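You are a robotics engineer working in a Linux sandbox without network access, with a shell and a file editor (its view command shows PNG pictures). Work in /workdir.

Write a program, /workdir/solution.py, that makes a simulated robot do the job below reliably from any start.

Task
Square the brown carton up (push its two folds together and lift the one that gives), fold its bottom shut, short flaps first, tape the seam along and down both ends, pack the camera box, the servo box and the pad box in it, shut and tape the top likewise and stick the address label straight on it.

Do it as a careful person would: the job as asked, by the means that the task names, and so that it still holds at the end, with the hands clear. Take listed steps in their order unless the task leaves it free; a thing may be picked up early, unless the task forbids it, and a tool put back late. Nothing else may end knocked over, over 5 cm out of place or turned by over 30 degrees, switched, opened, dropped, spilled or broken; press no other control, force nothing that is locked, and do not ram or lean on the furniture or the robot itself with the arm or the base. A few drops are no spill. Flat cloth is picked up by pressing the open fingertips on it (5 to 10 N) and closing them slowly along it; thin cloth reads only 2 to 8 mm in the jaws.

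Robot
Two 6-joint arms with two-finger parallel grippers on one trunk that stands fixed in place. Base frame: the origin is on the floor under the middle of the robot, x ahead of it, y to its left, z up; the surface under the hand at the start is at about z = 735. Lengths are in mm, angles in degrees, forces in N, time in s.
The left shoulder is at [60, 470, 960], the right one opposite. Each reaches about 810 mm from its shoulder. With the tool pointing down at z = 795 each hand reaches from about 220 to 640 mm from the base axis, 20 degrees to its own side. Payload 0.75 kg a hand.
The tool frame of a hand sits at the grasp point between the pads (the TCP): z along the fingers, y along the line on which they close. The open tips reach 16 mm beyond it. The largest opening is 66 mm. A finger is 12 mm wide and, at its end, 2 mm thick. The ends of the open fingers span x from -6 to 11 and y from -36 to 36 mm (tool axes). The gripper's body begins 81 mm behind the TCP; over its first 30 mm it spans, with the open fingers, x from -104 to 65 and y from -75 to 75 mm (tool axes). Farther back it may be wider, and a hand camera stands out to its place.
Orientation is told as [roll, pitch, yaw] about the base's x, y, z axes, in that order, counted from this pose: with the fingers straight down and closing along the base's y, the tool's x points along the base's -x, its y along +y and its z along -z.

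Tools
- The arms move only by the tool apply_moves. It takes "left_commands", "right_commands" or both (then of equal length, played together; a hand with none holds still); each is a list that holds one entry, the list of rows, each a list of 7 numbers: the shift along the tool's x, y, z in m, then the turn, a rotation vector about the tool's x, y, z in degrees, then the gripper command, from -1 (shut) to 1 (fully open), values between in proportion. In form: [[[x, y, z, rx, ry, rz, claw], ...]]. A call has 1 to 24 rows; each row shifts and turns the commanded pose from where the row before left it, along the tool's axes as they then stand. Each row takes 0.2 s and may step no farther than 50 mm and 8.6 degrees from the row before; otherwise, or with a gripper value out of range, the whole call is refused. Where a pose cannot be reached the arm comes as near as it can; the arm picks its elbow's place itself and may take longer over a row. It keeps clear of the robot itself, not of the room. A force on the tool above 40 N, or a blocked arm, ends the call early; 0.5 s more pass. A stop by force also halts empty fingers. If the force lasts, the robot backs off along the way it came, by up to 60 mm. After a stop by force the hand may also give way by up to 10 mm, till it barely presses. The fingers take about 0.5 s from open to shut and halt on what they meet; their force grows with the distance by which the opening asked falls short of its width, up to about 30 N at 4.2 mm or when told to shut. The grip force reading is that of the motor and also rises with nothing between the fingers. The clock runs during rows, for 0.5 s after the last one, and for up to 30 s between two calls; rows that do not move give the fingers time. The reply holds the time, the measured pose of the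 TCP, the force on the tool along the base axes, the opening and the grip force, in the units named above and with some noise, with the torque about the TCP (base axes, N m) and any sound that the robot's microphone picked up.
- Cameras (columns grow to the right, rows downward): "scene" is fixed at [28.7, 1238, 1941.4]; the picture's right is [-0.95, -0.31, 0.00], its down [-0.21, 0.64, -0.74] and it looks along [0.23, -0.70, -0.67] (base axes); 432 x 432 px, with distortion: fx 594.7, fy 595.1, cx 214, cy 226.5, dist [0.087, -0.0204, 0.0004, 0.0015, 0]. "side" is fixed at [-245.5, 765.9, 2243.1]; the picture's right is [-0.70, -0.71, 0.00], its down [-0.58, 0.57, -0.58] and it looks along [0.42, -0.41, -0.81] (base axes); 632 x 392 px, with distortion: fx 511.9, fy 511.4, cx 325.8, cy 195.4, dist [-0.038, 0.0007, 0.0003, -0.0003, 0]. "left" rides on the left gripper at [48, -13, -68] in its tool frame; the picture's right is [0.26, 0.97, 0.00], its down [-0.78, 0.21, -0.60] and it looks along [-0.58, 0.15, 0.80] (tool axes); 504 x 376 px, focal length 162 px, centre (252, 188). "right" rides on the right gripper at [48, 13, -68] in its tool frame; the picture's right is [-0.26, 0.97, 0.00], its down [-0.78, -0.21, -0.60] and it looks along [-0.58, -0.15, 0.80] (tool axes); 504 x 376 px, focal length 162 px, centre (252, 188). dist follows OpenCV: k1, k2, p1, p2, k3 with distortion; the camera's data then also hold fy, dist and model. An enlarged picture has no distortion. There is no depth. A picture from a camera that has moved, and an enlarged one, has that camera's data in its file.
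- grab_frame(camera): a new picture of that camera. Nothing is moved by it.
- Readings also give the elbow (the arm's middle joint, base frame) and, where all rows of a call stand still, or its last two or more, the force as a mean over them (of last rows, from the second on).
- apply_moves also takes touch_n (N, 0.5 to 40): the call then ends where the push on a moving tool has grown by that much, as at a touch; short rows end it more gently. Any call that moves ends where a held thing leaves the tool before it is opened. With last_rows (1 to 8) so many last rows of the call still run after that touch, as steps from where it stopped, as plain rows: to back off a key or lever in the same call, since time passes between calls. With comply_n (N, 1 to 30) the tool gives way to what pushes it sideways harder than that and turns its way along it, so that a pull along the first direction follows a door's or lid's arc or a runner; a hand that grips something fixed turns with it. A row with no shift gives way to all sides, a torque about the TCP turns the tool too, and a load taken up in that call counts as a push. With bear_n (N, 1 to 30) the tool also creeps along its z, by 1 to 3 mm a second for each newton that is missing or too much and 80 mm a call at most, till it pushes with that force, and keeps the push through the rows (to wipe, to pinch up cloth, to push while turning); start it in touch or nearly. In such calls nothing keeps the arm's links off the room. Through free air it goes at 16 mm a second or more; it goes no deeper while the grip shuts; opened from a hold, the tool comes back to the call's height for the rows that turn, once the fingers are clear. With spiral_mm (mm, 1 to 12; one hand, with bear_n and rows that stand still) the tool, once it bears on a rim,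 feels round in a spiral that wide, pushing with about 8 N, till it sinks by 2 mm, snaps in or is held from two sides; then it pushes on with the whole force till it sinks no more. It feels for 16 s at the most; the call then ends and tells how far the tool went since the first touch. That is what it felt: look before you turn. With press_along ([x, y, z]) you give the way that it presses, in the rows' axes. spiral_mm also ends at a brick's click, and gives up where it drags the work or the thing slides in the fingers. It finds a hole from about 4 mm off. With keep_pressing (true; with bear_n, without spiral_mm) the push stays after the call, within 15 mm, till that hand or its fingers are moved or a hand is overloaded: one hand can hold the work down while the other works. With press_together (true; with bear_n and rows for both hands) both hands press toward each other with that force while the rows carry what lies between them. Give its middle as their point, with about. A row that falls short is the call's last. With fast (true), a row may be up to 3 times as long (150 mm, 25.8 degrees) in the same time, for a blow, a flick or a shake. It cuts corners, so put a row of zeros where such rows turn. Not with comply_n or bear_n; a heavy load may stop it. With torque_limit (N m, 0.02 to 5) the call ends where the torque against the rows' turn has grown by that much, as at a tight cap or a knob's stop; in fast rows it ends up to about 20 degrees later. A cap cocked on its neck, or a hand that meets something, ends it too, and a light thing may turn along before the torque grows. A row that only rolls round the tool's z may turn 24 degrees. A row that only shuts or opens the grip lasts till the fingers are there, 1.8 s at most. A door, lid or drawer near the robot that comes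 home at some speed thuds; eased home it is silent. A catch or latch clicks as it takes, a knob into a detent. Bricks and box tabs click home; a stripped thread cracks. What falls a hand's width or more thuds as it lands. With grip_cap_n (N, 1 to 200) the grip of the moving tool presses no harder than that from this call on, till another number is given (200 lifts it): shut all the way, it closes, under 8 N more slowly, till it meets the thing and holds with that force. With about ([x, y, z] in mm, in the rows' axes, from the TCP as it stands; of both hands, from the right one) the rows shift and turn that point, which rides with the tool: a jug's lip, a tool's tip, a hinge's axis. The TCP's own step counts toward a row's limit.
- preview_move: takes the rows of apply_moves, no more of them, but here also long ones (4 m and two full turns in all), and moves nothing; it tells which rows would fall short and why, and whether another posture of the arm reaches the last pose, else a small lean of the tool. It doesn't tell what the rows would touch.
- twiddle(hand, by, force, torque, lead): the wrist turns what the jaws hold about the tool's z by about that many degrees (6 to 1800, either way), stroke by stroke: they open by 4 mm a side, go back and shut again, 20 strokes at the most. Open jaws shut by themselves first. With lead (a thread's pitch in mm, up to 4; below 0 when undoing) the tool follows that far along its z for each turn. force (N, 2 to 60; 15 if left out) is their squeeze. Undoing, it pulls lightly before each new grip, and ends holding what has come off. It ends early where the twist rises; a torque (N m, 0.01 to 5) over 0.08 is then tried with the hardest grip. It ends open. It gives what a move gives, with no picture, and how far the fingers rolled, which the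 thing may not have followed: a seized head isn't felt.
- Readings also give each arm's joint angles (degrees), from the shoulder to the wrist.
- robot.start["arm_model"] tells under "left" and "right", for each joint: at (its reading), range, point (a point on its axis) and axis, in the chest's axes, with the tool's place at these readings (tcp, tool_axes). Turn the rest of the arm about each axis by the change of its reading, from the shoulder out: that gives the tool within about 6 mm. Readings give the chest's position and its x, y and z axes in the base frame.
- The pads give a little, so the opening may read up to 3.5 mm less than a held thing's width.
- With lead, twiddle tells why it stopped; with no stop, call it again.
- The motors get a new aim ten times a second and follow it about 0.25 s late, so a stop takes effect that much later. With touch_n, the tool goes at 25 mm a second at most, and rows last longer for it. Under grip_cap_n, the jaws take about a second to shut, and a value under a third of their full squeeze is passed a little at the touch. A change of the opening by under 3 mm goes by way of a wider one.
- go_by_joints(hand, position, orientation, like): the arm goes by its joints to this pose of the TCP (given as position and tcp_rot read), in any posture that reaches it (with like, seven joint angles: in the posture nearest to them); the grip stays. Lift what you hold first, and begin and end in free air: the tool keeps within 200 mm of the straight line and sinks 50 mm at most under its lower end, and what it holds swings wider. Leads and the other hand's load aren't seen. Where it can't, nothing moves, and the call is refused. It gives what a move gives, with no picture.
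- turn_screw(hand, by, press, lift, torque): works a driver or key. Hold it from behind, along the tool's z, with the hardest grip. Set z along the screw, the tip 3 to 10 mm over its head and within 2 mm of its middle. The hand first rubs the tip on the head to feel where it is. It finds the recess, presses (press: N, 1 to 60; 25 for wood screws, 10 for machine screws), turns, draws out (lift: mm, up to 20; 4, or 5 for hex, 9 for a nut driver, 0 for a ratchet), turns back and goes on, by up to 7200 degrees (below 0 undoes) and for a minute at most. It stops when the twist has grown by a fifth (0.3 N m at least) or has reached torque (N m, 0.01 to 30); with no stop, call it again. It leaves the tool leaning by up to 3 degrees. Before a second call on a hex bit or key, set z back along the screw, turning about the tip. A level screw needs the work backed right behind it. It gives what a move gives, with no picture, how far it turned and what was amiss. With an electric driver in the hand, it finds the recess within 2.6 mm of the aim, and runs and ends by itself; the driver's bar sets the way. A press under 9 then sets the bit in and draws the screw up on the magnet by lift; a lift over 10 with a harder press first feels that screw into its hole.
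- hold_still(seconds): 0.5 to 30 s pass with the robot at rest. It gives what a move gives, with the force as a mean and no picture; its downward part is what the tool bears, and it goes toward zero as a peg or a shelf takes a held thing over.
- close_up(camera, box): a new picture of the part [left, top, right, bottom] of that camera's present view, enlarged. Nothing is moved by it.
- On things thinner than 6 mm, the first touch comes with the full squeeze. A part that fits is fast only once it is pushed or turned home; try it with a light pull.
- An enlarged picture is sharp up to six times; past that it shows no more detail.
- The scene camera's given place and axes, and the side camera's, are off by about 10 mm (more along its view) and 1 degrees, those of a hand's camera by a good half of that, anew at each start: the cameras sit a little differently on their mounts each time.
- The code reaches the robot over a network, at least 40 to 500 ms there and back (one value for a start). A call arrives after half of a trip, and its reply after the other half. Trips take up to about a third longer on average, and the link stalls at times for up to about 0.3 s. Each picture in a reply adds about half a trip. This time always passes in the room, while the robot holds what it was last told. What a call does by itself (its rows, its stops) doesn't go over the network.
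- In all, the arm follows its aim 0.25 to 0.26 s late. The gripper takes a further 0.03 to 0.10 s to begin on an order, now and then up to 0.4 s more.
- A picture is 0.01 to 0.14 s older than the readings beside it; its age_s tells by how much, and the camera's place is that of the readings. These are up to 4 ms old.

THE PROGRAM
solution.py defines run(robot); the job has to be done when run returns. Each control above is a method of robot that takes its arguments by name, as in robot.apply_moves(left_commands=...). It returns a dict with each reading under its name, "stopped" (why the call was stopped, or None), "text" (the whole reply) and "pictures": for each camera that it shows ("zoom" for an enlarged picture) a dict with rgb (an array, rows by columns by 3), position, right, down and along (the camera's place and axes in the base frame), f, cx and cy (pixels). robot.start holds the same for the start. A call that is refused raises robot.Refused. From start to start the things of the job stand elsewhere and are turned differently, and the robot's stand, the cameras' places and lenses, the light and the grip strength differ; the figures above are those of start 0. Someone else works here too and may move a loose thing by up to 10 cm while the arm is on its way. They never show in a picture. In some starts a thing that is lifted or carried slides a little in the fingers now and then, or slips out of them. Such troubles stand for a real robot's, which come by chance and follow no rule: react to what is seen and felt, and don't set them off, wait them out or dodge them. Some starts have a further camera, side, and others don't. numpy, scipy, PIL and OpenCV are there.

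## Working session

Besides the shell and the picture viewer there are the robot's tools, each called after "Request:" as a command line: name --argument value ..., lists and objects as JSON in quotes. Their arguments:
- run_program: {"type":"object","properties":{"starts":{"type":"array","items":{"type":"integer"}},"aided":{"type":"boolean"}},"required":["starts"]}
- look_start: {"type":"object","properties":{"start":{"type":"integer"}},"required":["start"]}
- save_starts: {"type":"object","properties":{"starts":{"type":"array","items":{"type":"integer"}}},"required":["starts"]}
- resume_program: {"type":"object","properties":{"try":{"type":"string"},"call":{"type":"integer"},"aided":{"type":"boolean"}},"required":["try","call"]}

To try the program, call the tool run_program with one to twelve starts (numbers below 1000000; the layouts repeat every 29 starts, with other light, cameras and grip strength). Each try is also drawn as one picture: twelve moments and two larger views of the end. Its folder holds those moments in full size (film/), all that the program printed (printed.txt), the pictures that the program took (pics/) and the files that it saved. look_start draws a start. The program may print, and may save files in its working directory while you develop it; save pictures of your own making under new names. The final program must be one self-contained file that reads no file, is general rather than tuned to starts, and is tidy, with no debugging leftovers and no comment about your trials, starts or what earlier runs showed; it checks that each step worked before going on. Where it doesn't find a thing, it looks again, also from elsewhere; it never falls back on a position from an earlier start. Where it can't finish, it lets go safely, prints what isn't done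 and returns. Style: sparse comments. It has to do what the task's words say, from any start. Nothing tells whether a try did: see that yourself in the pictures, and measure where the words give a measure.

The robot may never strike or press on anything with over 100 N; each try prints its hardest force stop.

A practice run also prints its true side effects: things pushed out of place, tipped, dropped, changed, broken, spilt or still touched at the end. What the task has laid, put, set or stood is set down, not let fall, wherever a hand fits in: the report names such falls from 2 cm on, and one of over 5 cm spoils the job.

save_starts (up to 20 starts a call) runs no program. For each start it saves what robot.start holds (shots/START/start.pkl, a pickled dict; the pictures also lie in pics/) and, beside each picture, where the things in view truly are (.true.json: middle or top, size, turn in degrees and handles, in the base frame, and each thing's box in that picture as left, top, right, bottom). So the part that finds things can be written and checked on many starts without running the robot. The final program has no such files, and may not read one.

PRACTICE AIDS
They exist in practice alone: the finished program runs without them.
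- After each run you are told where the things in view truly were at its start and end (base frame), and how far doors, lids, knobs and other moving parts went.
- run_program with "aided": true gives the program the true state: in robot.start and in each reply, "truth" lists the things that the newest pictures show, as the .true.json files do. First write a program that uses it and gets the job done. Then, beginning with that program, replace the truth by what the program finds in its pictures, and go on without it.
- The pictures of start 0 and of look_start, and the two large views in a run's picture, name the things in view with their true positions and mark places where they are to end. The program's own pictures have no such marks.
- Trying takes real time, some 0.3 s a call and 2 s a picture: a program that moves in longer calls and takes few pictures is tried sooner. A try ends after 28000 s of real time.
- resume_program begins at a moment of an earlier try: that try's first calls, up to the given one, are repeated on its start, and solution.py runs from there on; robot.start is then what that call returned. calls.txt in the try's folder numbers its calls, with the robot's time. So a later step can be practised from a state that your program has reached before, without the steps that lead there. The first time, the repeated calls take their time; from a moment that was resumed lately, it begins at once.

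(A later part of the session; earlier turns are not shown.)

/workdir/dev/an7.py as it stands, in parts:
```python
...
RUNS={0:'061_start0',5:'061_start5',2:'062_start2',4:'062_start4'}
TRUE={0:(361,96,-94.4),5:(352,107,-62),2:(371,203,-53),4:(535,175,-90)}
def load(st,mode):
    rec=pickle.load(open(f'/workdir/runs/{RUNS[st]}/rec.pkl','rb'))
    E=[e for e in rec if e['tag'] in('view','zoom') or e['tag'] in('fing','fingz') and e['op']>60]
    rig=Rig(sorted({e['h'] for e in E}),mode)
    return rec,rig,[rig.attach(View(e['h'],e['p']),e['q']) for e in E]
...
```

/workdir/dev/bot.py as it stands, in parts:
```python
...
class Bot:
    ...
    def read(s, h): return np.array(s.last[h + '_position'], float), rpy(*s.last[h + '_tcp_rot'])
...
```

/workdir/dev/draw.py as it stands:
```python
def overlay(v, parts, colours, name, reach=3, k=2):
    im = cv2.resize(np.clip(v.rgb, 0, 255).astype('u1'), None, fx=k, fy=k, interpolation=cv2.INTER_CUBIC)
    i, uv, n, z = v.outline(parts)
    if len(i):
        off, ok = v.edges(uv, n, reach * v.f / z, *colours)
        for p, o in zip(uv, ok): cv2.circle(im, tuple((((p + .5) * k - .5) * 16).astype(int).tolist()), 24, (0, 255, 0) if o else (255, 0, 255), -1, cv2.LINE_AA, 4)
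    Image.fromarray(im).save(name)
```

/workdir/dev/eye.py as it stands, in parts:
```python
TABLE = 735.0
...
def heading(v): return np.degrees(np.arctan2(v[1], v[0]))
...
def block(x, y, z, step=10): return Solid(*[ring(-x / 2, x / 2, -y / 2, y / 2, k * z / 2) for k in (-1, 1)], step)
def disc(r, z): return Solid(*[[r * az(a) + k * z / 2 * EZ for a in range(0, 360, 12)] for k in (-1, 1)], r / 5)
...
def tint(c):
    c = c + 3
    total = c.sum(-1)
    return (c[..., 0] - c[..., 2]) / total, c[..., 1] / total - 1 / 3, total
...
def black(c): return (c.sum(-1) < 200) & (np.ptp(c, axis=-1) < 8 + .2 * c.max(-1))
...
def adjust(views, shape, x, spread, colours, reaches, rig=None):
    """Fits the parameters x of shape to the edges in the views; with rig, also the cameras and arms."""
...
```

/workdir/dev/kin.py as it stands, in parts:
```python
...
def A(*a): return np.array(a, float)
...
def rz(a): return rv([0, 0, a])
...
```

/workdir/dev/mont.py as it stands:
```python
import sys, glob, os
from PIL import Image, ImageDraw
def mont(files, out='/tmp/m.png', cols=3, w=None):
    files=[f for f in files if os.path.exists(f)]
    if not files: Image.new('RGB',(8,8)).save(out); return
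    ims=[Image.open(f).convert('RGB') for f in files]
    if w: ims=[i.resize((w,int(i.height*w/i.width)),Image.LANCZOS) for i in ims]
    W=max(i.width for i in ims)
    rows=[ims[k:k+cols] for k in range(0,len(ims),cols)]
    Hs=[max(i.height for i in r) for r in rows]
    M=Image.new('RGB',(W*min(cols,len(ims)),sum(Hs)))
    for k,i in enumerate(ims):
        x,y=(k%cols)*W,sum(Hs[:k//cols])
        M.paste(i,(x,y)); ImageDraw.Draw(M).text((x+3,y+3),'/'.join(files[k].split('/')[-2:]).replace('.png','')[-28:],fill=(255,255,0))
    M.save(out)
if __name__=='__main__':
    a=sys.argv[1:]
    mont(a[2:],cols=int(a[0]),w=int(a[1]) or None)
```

View /tmp/m.png

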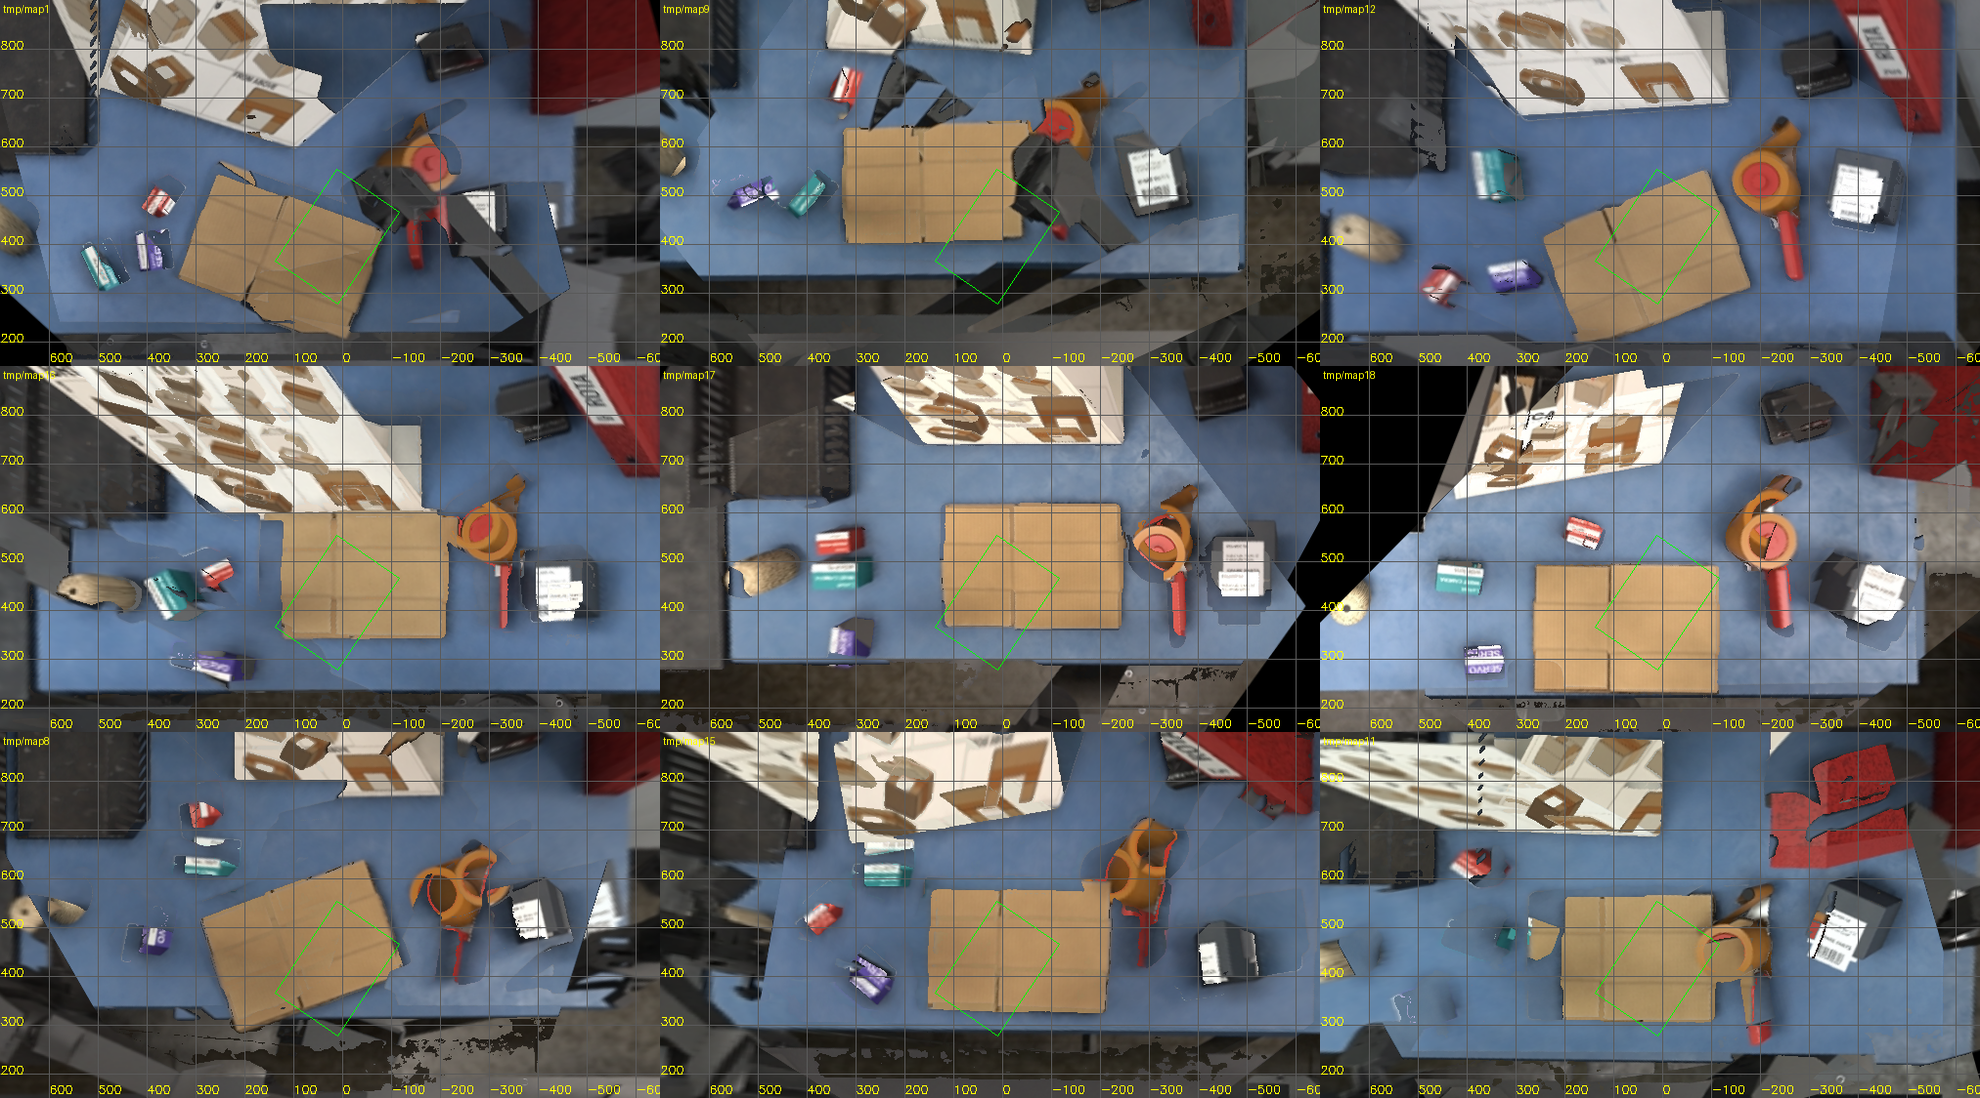

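```bash
cd /workdir; cat >> dev/eye.py <<'EOF'

def red(c):
    warm, green, total = tint(c)
    return (warm > .14) & (green < -.05) & (c[..., 1] - c[..., 2] < .25 * (c[..., 0] - c[..., 2])) & (total > 60)
def teal(c):
    warm, green, total = tint(c)
    return (warm < -.12) & (green > .04) & (total > 50)
def purple(c):
    warm, green, total = tint(c)
    return (warm < -.1) & (green < -.05) & (total > 50)
def white(c):
    warm, green, total = tint(c)
    return (np.abs(warm - .01) < .06) & (np.abs(green) < .025) & (total > 430)
EOF
cat > /tmp/a.py <<'EOF'
__name__='x'
exec(open('/workdir/dev/an7.py').read()); exec(open('/workdir/dev/draw.py').read())
from scipy.optimize import least_squares
def scaled(b,k):
    return b,np.diag(k)
H=block(130,22,30,8); D=disc(37,1)
for st in RUNS:
    rec,rig,views=load(st,'c'); T={}
    for e in rec:
        for t in e.get('truth') or []: T.setdefault(t['name'],t)
    adjust(views,lying,[*TRUE[st],2],A(.05,.05,.02,.01),(brown,blue),(40,25,12,6,3,2),rig)
    g=T['red tape gun']; G=A(*g['centre']); hv=A(*g['handles'][0])-G
    Rg=rz(heading(-hv)-10.4)
    def gun(x): return [(H,Rg@rz(x[9])@np.diag(A(x[3]/130,x[4]/22,x[5]/30)),G+Rg@x[:3]),(D,Rg@np.diag(A(x[10]/37,x[10]/37,1)),G+Rg@x[6:9])]
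    col=(red,lambda c:~red(c)&~black(c))
    x,sd=adjust(views,gun,[-88,-16,0,130,22,30,38,12,26,0,37],A(10,10,5,10,5,8,10,10,5,5,5),col,(10,6,3,2))
    print(st,g['yaw'],heading(-hv)-10.4,x,sum(len(v.miss) for v in views))
    if st==4:
        best=sorted(views,key=lambda v:-len(v.miss))
        for i in range(2): overlay(best[i*2],gun(x),col,f'/tmp/o{i}.png',2)
    for name,c in (('camera box',teal),('servo box',purple),('pad box',red)):
        t=T[name]; b=block(*t['size'],6); col=(lambda q,c=c:c(q)|white(q),blue)
        sh=lambda x:[(b,rz(x[2])@np.diag(x[3:]),A(x[0],x[1],TABLE+x[5]*t['size'][2]/2))]
        x0=A(*t['centre'][:2],t['yaw'],1,1,1); x,sd=adjust(views[:18],sh,x0,A(10,10,10,.1,.1,.1),col,(8,4,2)); print('   ',name,x[:3]-x0[:3],x[3:]*t['size'],sum(len(v.miss) for v in views[:18]))
        if st==4 and c is not red: overlay(max(views[:18],key=lambda v:len(v.miss)*v.f/np.linalg.norm(v.C-t['centre'])),sh(x),col,f'/tmp/o{2+(c is teal)}.png',2)
    t=T['address label']; b=block(100,76,.2,8); col=(white,lambda c:~white(c)&~black(c)|(c.sum(-1)>90)&(c.sum(-1)<330))
    sh=lambda x:[(b,rz(x[2])@np.diag([x[4],x[5],1]),A(x[0],x[1],x[3]))]
    x0=A(*t['centre'][:2],t['yaw']+90,810,1,1); x,sd=adjust(views,sh,x0,A(10,10,10,5,.1,.1),col,(8,4,2)); print('    label',x-x0,sum(len(v.miss) for v in views))
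EOF
python3 /tmp/a.py && python3 dev/mont.py 2 800 /tmp/o[0-3].png
```

```text
0 -5.0 -4.988130847682971 [-88.52 -16.71  -1.04 127.72  21.17  24.25  36.57  10.05  22.92  -0.14  38.31] 1383
    camera box [-0.06  1.5  -0.52] [89.47 51.79 33.95] 388
    servo box [ 0.44  1.6  -0.33] [74.54 43.85 39.96] 376
    pad box [0.5  1.82 0.2 ] [63.9  41.12 31.86] 233
    label [ 1.1  -0.4   0.42 -2.6   0.04  0.03] 898
5 7.0 6.702728969052375 [-86.09 -18.    -1.77 129.    19.11  30.38  38.36   9.91  24.06   0.25  38.49] 1541
    camera box [-0.84  2.77  0.18] [89.2  51.35 33.74] 440
    servo box [-0.74  2.2   0.32] [74.7  44.63 39.57] 401
    pad box [ 0.24  2.02 -0.05] [64.31 41.39 31.69] 599
    label [ 1.22 -5.89 -0.34 -2.5   0.02  0.06] 1139
2 7.0 7.460094070679057 [-85.88 -18.65  -1.55 128.76  20.94  25.76  38.76   8.53  23.53   0.01  38.22] 1472
    camera box [0.96 0.21 0.14] [88.79 50.84 33.57] 489
    servo box [-0.52  1.15  0.41] [74.08 44.24 38.86] 649
    pad box [-0.97  0.52  0.5 ] [63.6  41.01 31.61] 391
    label [ 4.14 -4.21 -0.45 -1.22  0.04  0.07] 657
4 2.0 2.3243556854223684 [-87.23 -18.33  -1.19 129.04  19.76  28.84  38.1    8.32  23.19  -0.3   38.3 ] 1737
    camera box [-1.73  0.56  0.95] [88.69 51.04 34.56] 382
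    servo box [-1.03  0.9   0.32] [74.25 44.38 40.09] 330
    pad box [-0.81  0.98  0.18] [64.45 41.3  31.68] 525
    label [ 1.65 -3.81 -0.12 -1.84  0.05  0.06] 1266
```

View /tmp/m.png

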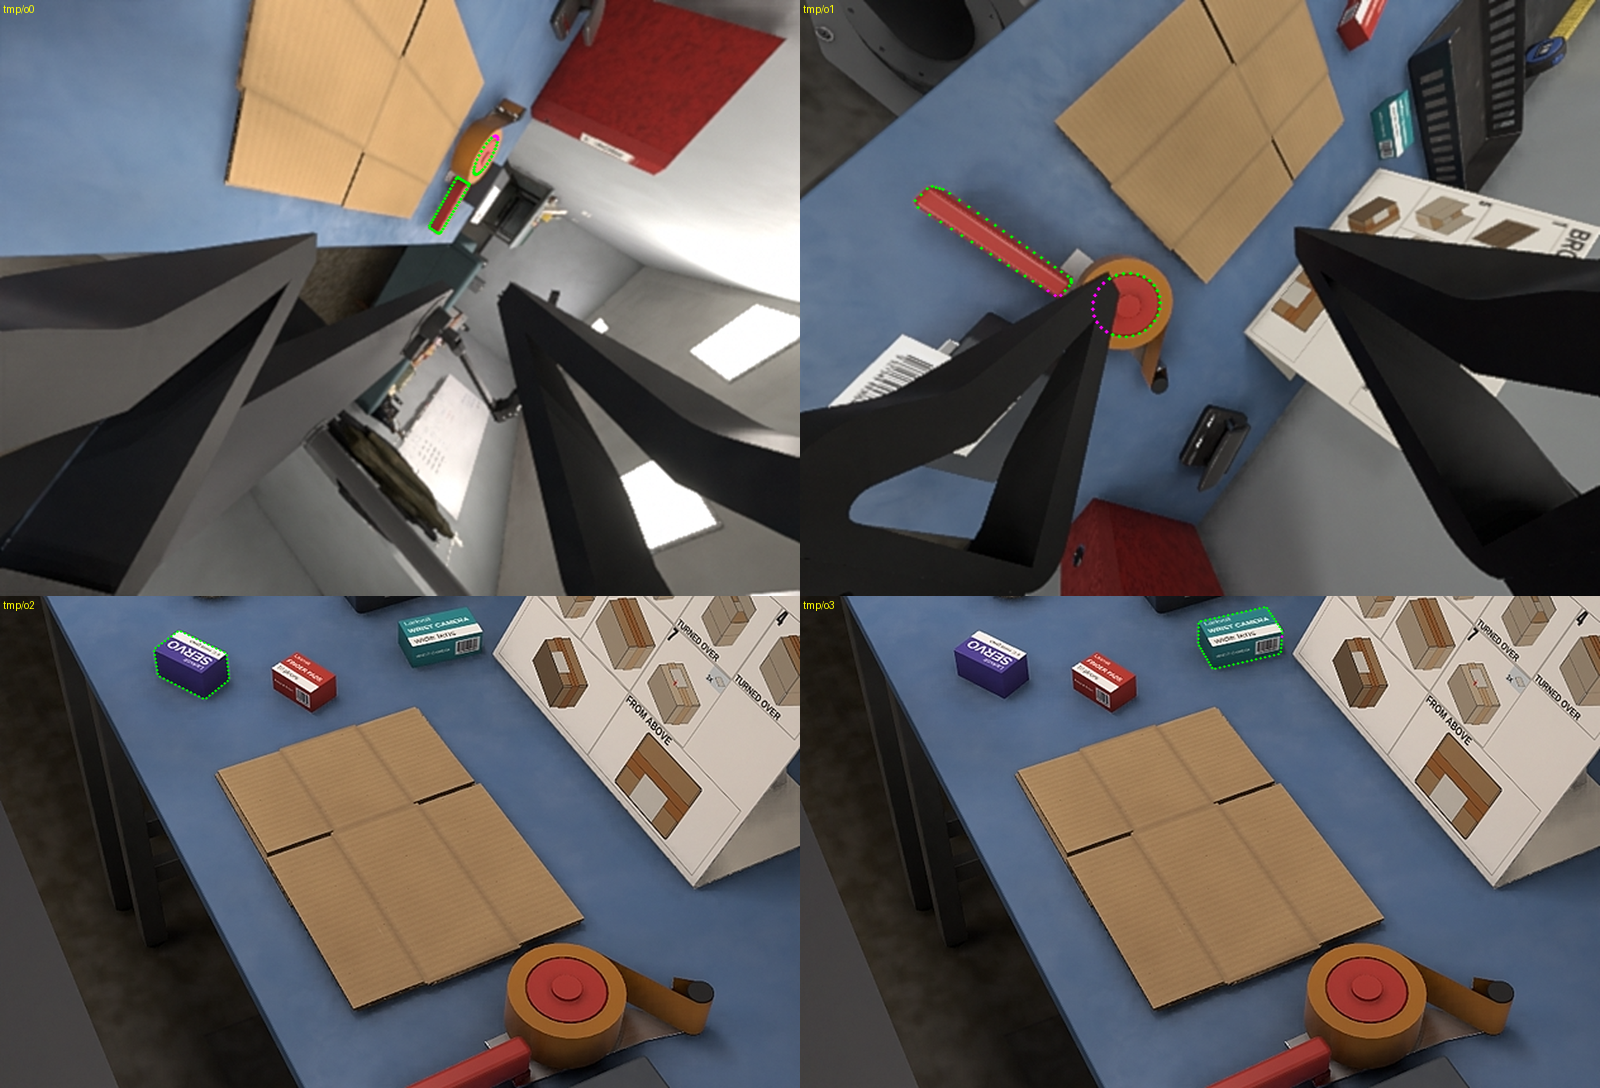

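```bash
cd /workdir; ls; ls dev; wc -l dev/*.py; cat dev/kin.py dev/bot.py
```

```text
__pycache__
dev
pics
runs
shots
solution.py
start0
an1.py
an2.py
an3.py
an4.py
an5.py
an6.py
an7.py
bot.py
draw.py
dry.py
e1.py
e2.py
e3.py
e4.py
e5.py
eye.py
feas.py
fitk.py
fitk2.py
gmap.py
gun1.py
job.py
jt.py
kin.py
lay.py
lg.sh
lib0.py
maps.py
mk.sh
mont.py
ortho.py
vis0.py
wrap.py
   30 dev/an1.py
   39 dev/an2.py
   11 dev/an3.py
   34 dev/an4.py
   48 dev/an5.py
   34 dev/an6.py
   59 dev/an7.py
  166 dev/bot.py
    7 dev/draw.py
   25 dev/dry.py
   28 dev/e1.py
   28 dev/e2.py
   35 dev/e3.py
   34 dev/e4.py
   58 dev/e5.py
  162 dev/eye.py
   22 dev/feas.py
   21 dev/fitk.py
   22 dev/fitk2.py
   23 dev/gmap.py
   27 dev/gun1.py
  451 dev/job.py
    8 dev/jt.py
   55 dev/kin.py
    6 dev/lay.py
   55 dev/lib0.py
   21 dev/maps.py
   18 dev/mont.py
   21 dev/ortho.py
   73 dev/vis0.py
   32 dev/wrap.py
 1653 total
import time, pickle
import numpy as np
import cv2
from PIL import Image
from scipy.spatial.transform import Rotation as Rot
np.set_printoptions(precision=1, suppress=True, linewidth=200)
R0 = np.diag([-1.0, 1.0, -1.0])
EX, EY, EZ = np.eye(3)
def A(*a): return np.array(a, float)
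def unit(v): return np.asarray(v, float) / np.linalg.norm(v)
def rpy(r, p, y): return Rot.from_euler('xyz', [r, p, y], degrees=True).as_matrix() @ R0
def to_rpy(R): return Rot.from_matrix(R @ R0).as_euler('xyz', degrees=True)
def rv(v): return cv2.Rodrigues(np.radians(np.asarray(v, float)))[0]
def vr(R): return np.degrees(Rot.from_matrix(R).as_rotvec())
def rx(a): return rv([a, 0, 0])
def ry(a): return rv([0, a, 0])
def rz(a): return rv([0, 0, a])
SIDE = {'left': 1.0, 'right': -1.0}
UPPER, FORE, HAND = np.hypot(59.55, 300), 300.0, 200.0
BEND = np.degrees(np.arctan2(59.55, 300))
QLO, QHI = A(-175, -104, 2, -175, -105, -175), A(175, 70, 178, 175, 126, 175)
TOOL = np.array([[0, 0, 1.0], [0, 1, 0], [-1, 0, 0]])
def shoulder(h): return A(60, 470 * SIDE[h], 960)
def chain(h, q):
    m = -SIDE[h]
    S = shoulder(h)
    R1 = rz(m * q[0]); R2 = R1 @ ry(q[1])
    E = S + R2 @ A(59.55, 0, 300)
    R3 = R2 @ ry(q[2] - 90)
    W = E + R3 @ A(FORE, 0, 0)
    R4 = R3 @ rx(m * q[3]); R5 = R4 @ ry(q[4]); R6 = R5 @ rx(m * q[5])
    axes = np.array([m * EZ, R1[:, 1], R1[:, 1], m * R3[:, 0], R4[:, 1], m * R5[:, 0]])
    return W + HAND * R6[:, 0], R6 @ TOOL, axes, np.array([S, S, E, W, W, W])
def fk(h, q): return chain(h, q)[:2]
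def ik(h, p, R, near=None):
    m = -SIDE[h]
    w = p - HAND * R[:, 2] - shoulder(h)
    r, d = np.hypot(w[0], w[1]), np.linalg.norm(w)
    yaw = np.degrees(np.arctan2(w[1], w[0]))
    c = (UPPER ** 2 + d * d - FORE ** 2) / (2 * UPPER * d)
    up = np.degrees(np.arctan2(r, w[2]) - np.arccos(np.clip(c, -1, 1)))
    e = UPPER * A(np.sin(np.radians(up)), np.cos(np.radians(up)))
    q2 = up - BEND
    q3 = np.degrees(np.arctan2(r - e[0], w[2] - e[1])) - q2
    M = (rz(yaw) @ ry(q2 + q3 - 90)).T @ R @ TOOL.T
    b = np.degrees(np.arccos(np.clip(M[0, 0], -1, 1)))
    a = np.degrees(np.arctan2(M[1, 0], -M[2, 0])); g = np.degrees(np.arctan2(M[0, 1], M[0, 2]))
    wrap = lambda x: (x + 180) % 360 - 180
    sols = [A(m * yaw, q2, q3, m * a, b, m * g), A(m * yaw, q2, q3, m * wrap(a + 180), -b, m * wrap(g + 180))]
    if near is None: return sols[0]
    for s in sols: s[3:] = near[3:] + wrap(s[3:] - near[3:])
    return min(sols, key=lambda s: np.abs(s - near).sum())
def margin(q): return min((q - QLO).min(), (QHI - q).min())
def log(*a):
    with open('log.txt', 'a') as f: print(*a, file=f)

TABLE = 735.0
def aim(z, x=None, y=None):
    z = unit(z)
    if y is None: y = unit(np.cross(z, x))
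    x = unit(np.cross(y, z))
    return np.c_[x, np.cross(z, x), z]
def levers(h, q):
    p, R, ax, pt = chain(h, q)
    G = np.zeros(6)
    for c, n in ((pt[2], 2), (pt[3], 3), (p - 100 * R[:, 2] - 10 * R[:, 0], 6)):
        G[:n] += (ax[:n] * np.cross(c - pt[:n], -EZ)).sum(1) / 1000
    return G
GIVE = A(.35, .28, .12, .8, .3, 4)
def droop(h, q, load=None):
    G = levers(h, q); T = np.zeros(6)
    if load is not None:
        p, R, ax, pt = chain(h, q)
        T = (ax * np.cross(p + R @ load[1] - pt, -EZ * load[0])).sum(1) / 1000
    return G * A(0, 1.05, .5, 5, 3, 0) + A(.04, .2, .1, 0, -.08, .1) + GIVE * T, A(.22, .4 + .75 * abs(G[1]) + .13 * abs(T[1]), .5, .22, .32, .3)
class Stop(Exception): pass
class Arm:
    def __init__(s, h, q):
        s.h, s.off, s.mount, s.shift = h, np.zeros(6), np.zeros(6), np.zeros(3)
        s.q = q.copy(); s.cmd = fk(h, q); s.way = np.zeros(6); s.trim = np.zeros(6); s.grip = 1.0; s.load = None; s.push = np.zeros(3); s.point = A(0, 0, 16)
    def true(s, q):
        p, R = fk(s.h, q + s.off)
        return p + s.shift, R
    @property
    def goal(s): return s.true(s.q)
    def solve(s, p, R, near=None):
        near = s.q if near is None else near
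        q = ik(s.h, p - s.shift, R, near + s.off) - s.off
        if margin(q) < 1.5 or np.linalg.norm(s.true(q)[0] - p) > 1:
            raise Stop(f'{s.h} hand cannot reach {p} {to_rpy(R)} {q}')
        return q
    def row(s, q, grip, push=None):
        d = q - s.q
        if push is not None: s.push = push
        p, R, ax, pt = chain(s.h, q)
        lead = GIVE * (ax * np.cross(p + R @ s.point - pt, s.push)).sum(1) / 1000
        s.way = np.clip(s.way + d / .15, -1, 1); s.trim *= np.exp(-np.abs(d) / 10); s.q = q; s.grip = grip
        sag, rub = droop(s.h, q, s.load)
        p, R = fk(s.h, np.clip(q - sag + rub * s.way + s.trim + lead, QLO + .3, QHI - .3))
        p0, Ra = s.cmd
        d, w = Ra.T @ (p - p0), vr(Ra.T @ R)
        d *= min(1, 49.5 / max(np.linalg.norm(d), 1e-9)); w *= min(1, 8.55 / max(np.linalg.norm(w), 1e-9))
        s.cmd = (p0 + Ra @ d, Ra @ rv(w))
        return [*map(float, d / 1000), *map(float, w), float(grip)]
def claw(mm): return float(np.clip(mm / 33 - 1, -1, 1))
class Bot:
    def __init__(s, robot):
        s.r, s.last = robot, robot.start
        s.arm = {h: Arm(h, s.joints(h)) for h in SIDE}
    def joints(s, h): return np.delete(np.array(s.last[h + '_joint angles'], float), 2)
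    def read(s, h): return np.array(s.last[h + '_position'], float), rpy(*s.last[h + '_tcp_rot'])
    def fine(s, h): return ik(h, *s.read(h), s.joints(h))
    def pose(s, h): return s.arm[h].true(s.fine(h))
    def force(s, h): return np.array(s.last[h + '_force'], float)
    def opening(s, h): return s.last[h + '_opening']
    def jump(s, h, p, R, like=None):
        a = s.arm[h]
        q = a.solve(p, R, ik(h, p, R) if like is None else like)
        a.way = np.sign(q - s.joints(h)); a.trim[:] = 0; a.q = q; a.push = np.zeros(3)
        sag, rub = droop(h, q, a.load)
        a.cmd = fk(h, q - sag + rub * a.way)
        s.last = s.r.go_by_joints(hand=h, position=a.cmd[0].tolist(), orientation=to_rpy(a.cmd[1]).tolist(), like=np.insert(q, 2, 0).tolist())
        s.note('jump', [h])
    def posture(s, h, poses):
        path = [poses[0][:2]]
        for p, R, *_ in poses[1:]:
            p0, Ra = path[-1]; w = vr(Ra.T @ R); n = int(max(np.linalg.norm(p - p0) / 40, np.linalg.norm(w) / 12)) + 1
            path += [(p0 + (p - p0) * t, Ra @ rv(w * t)) for t in np.arange(1, n + 1) / n]
        q = ik(h, *path[0]); other = q * A(1, 1, 1, 1, -1, 1); other[[3, 5]] = other[[3, 5]] % 360 - 180
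        best = []
        for q0 in (q, other):
            q, ease = q0, 99
            for p, R in path:
                q = ik(h, p, R, q); ease = min(ease, margin(q), abs(q[4]), q[2] - 14)
            best.append((ease, q0))
        if 0: log('   posture', h, [(round(e), q.round()) for e, q in best])
        return max(best, key=lambda b: b[0])
    def note(s, tag, hands):
        for h in hands:
            p, R = s.pose(h); g = s.arm[h].goal; a = s.arm[h]
            with open('rec.txt', 'a') as f: print(h, tag, int(bool(s.last['stopped'])), *np.r_[ik(h, *a.cmd, a.q), s.fine(h), a.q, a.way, s.force(h), s.last[h + '_moment'], s.opening(h)].round(3), file=f)
            log('%.0f' % s.last['time_s'], tag, h[0], g[0], 'err', p - g[0], vr(R @ g[1].T), 'F', s.force(h), 'op', s.opening(h), s.fine(h) - s.arm[h].q if np.abs(s.fine(h) - s.arm[h].q).max() > 4 else '', (s.last['stopped'] or '')[:90], 'REACH' if 'reach' in s.last['text'] else '')
    def play(s, tracks, **kw):
        n = max(map(len, tracks.values()))
        Q = {h: [] for h in tracks}; q0 = {h: s.arm[h].q for h in tracks}
        for i in range(n):
            row = {h: t[min(i, len(t) - 1)] for h, t in tracks.items()}
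            q1 = {h: s.arm[h].solve(*row[h][:2], q0[h]) for h in row}
            k = int(max(np.abs(q1[h] - q0[h]).max() for h in row) / 10) + 1
            for h in row: Q[h] += [(q0[h] + (q1[h] - q0[h]) * j / k, *row[h][2:]) for j in range(1, k + 1)]
            q0 = q1
        return s.send(Q, **kw)
    def swing(s, h, *postures, speed=200):
        a = s.arm[h]; Q = [a.q]
        for q1 in postures:
            q0 = Q[-1]; F = [fk(h, q0 + t * (q1 - q0)) for t in np.linspace(0, 1, 9)]
            n = int(8 * max(max(np.linalg.norm(u[0] - v[0]) / (speed * .2), np.linalg.norm(vr(u[1].T @ v[1])) / 7.5) for u, v in zip(F, F[1:]))) + 1
            n = max(n, int(np.abs(q1 - q0).max() / 10) + 1)
            Q += [q0 + t * (q1 - q0) for t in np.arange(1, n + 1) / n]
        return s.send({h: [(q, a.grip) for q in Q[1:]]})
    def send(s, Q, **kw):
        for i in range(0, max(map(len, Q.values())), 24):
            rows = {h + '_commands': [[s.arm[h].row(*e) for e in Q[h][i:i + 24]]] for h in Q}
            s.last = s.r.apply_moves(**rows, **kw)
            s.note('move', Q)
            if not kw and (s.last['stopped'] or max(np.linalg.norm(s.pose(h)[0] - s.arm[h].goal[0]) for h in Q) > 35): raise Stop('off track')
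            if s.last['stopped']:
                for h in Q:
                    a = s.arm[h]; a.q = s.fine(h); a.cmd = s.read(h); a.trim[:] = 0
                return False
        return True
    def go(s, *legs, speed=150, **kw):
        # each leg: {hand: (position, orientation[, opening])}
        hands = {h for leg in legs for h in leg}
        now = {h: (*s.arm[h].goal, s.arm[h].grip, s.arm[h].push) for h in hands}
        tracks = {h: [] for h in hands}
        for leg in legs:
            to = dict(now)
            for h, t in leg.items():
                to[h] = (np.asarray(t[0], float), now[h][1] if t[1] is None else t[1], claw(t[2]) if len(t) > 2 and t[2] is not None else now[h][2], t[3] if len(t) > 3 else np.zeros(3))
            w = {h: vr(now[h][1].T @ to[h][1]) for h in hands}
            n = int(max(max(np.linalg.norm(to[h][0] - now[h][0]) / (speed * .2), np.linalg.norm(w[h]) / min(7, speed / 12), np.linalg.norm(to[h][3] - now[h][3]) / 4) for h in hands)) + 1
            for h in hands:
                for t in np.arange(1, n + 1) / n:
                    tracks[h].append((now[h][0] + t * (to[h][0] - now[h][0]), now[h][1] @ rv(t * w[h]), to[h][2], now[h][3] + t * (to[h][3] - now[h][3])))
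            now = to
        return s.play(tracks, **kw)
    def settle(s, *hands, tol=1.5, tries=3):
        for _ in range(tries):
            hands = [h for h in hands if np.linalg.norm(s.pose(h)[0] - s.arm[h].goal[0]) > tol or np.linalg.norm(vr(s.pose(h)[1].T @ s.arm[h].goal[1])) > tol * .7]
            if not hands: return
            rows = {}
            for h in hands:
                a = s.arm[h]; e = a.q - s.fine(h)
                big = np.abs(e) > .1
                a.trim += .8 * e * big
                a.way = np.where(big & (e * a.way < 0), a.way + .6 * (np.sign(e) - a.way), a.way)
                rows[h + '_commands'] = [[a.row(a.q, a.grip)]]
            s.last = s.r.apply_moves(**rows); s.note('settle', hands)
    def jaws(s, rows=3, **mm):
        kw = {k: mm.pop(k) for k in list(mm) if k not in SIDE}
        for h in mm: s.arm[h].grip = claw(mm[h])
        s.last = s.r.apply_moves(**{h + '_commands': [[[0, 0, 0, 0, 0, 0, s.arm[h].grip]] * rows] for h in mm}, **kw)
        s.note('jaws', mm)
    def snap(s, cam, name, P=None, half=200):
        if P is None: r = s.r.grab_frame(camera=cam); p = r['pictures'][cam]
        else:
            p = s.cam0.get(cam)
            if p is None: p = s.r.grab_frame(camera=cam)['pictures'][cam]
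            d = np.array(P) - p['position']; z = d @ p['along']
            u, v = p['cx'] + p['f'] * (d @ p['right']) / z, p['cy'] + p['f'] * (d @ p['down']) / z
            k = half * p['f'] / z
            H, W = p['rgb'].shape[:2]
            r = s.r.close_up(camera=cam, box=[int(max(0, u - k)), int(max(0, v - k * H / W)), int(min(W, u + k)), int(min(H, v + k * H / W))]); p = r['pictures']['zoom']
        Image.fromarray(p['rgb']).save(name + '.png')
        if 'truth' in r:
            T = {t['name'].replace('brown carton ', ''): t for t in r['truth']}
            s.T = {**getattr(s, 'T', {}), **T}
            c = T.get('brown carton')
            log('   truth', name, (c['centre'], c['yaw'], c['tilt']) if c else '', {''.join(w[0] for w in k.split()) if 'bottom' not in k and 'top' not in k else k[0] + k.split()[1][0].upper(): t['now'] for k, t in T.items() if 'now' in t and 'punch' not in k})
        return p
```

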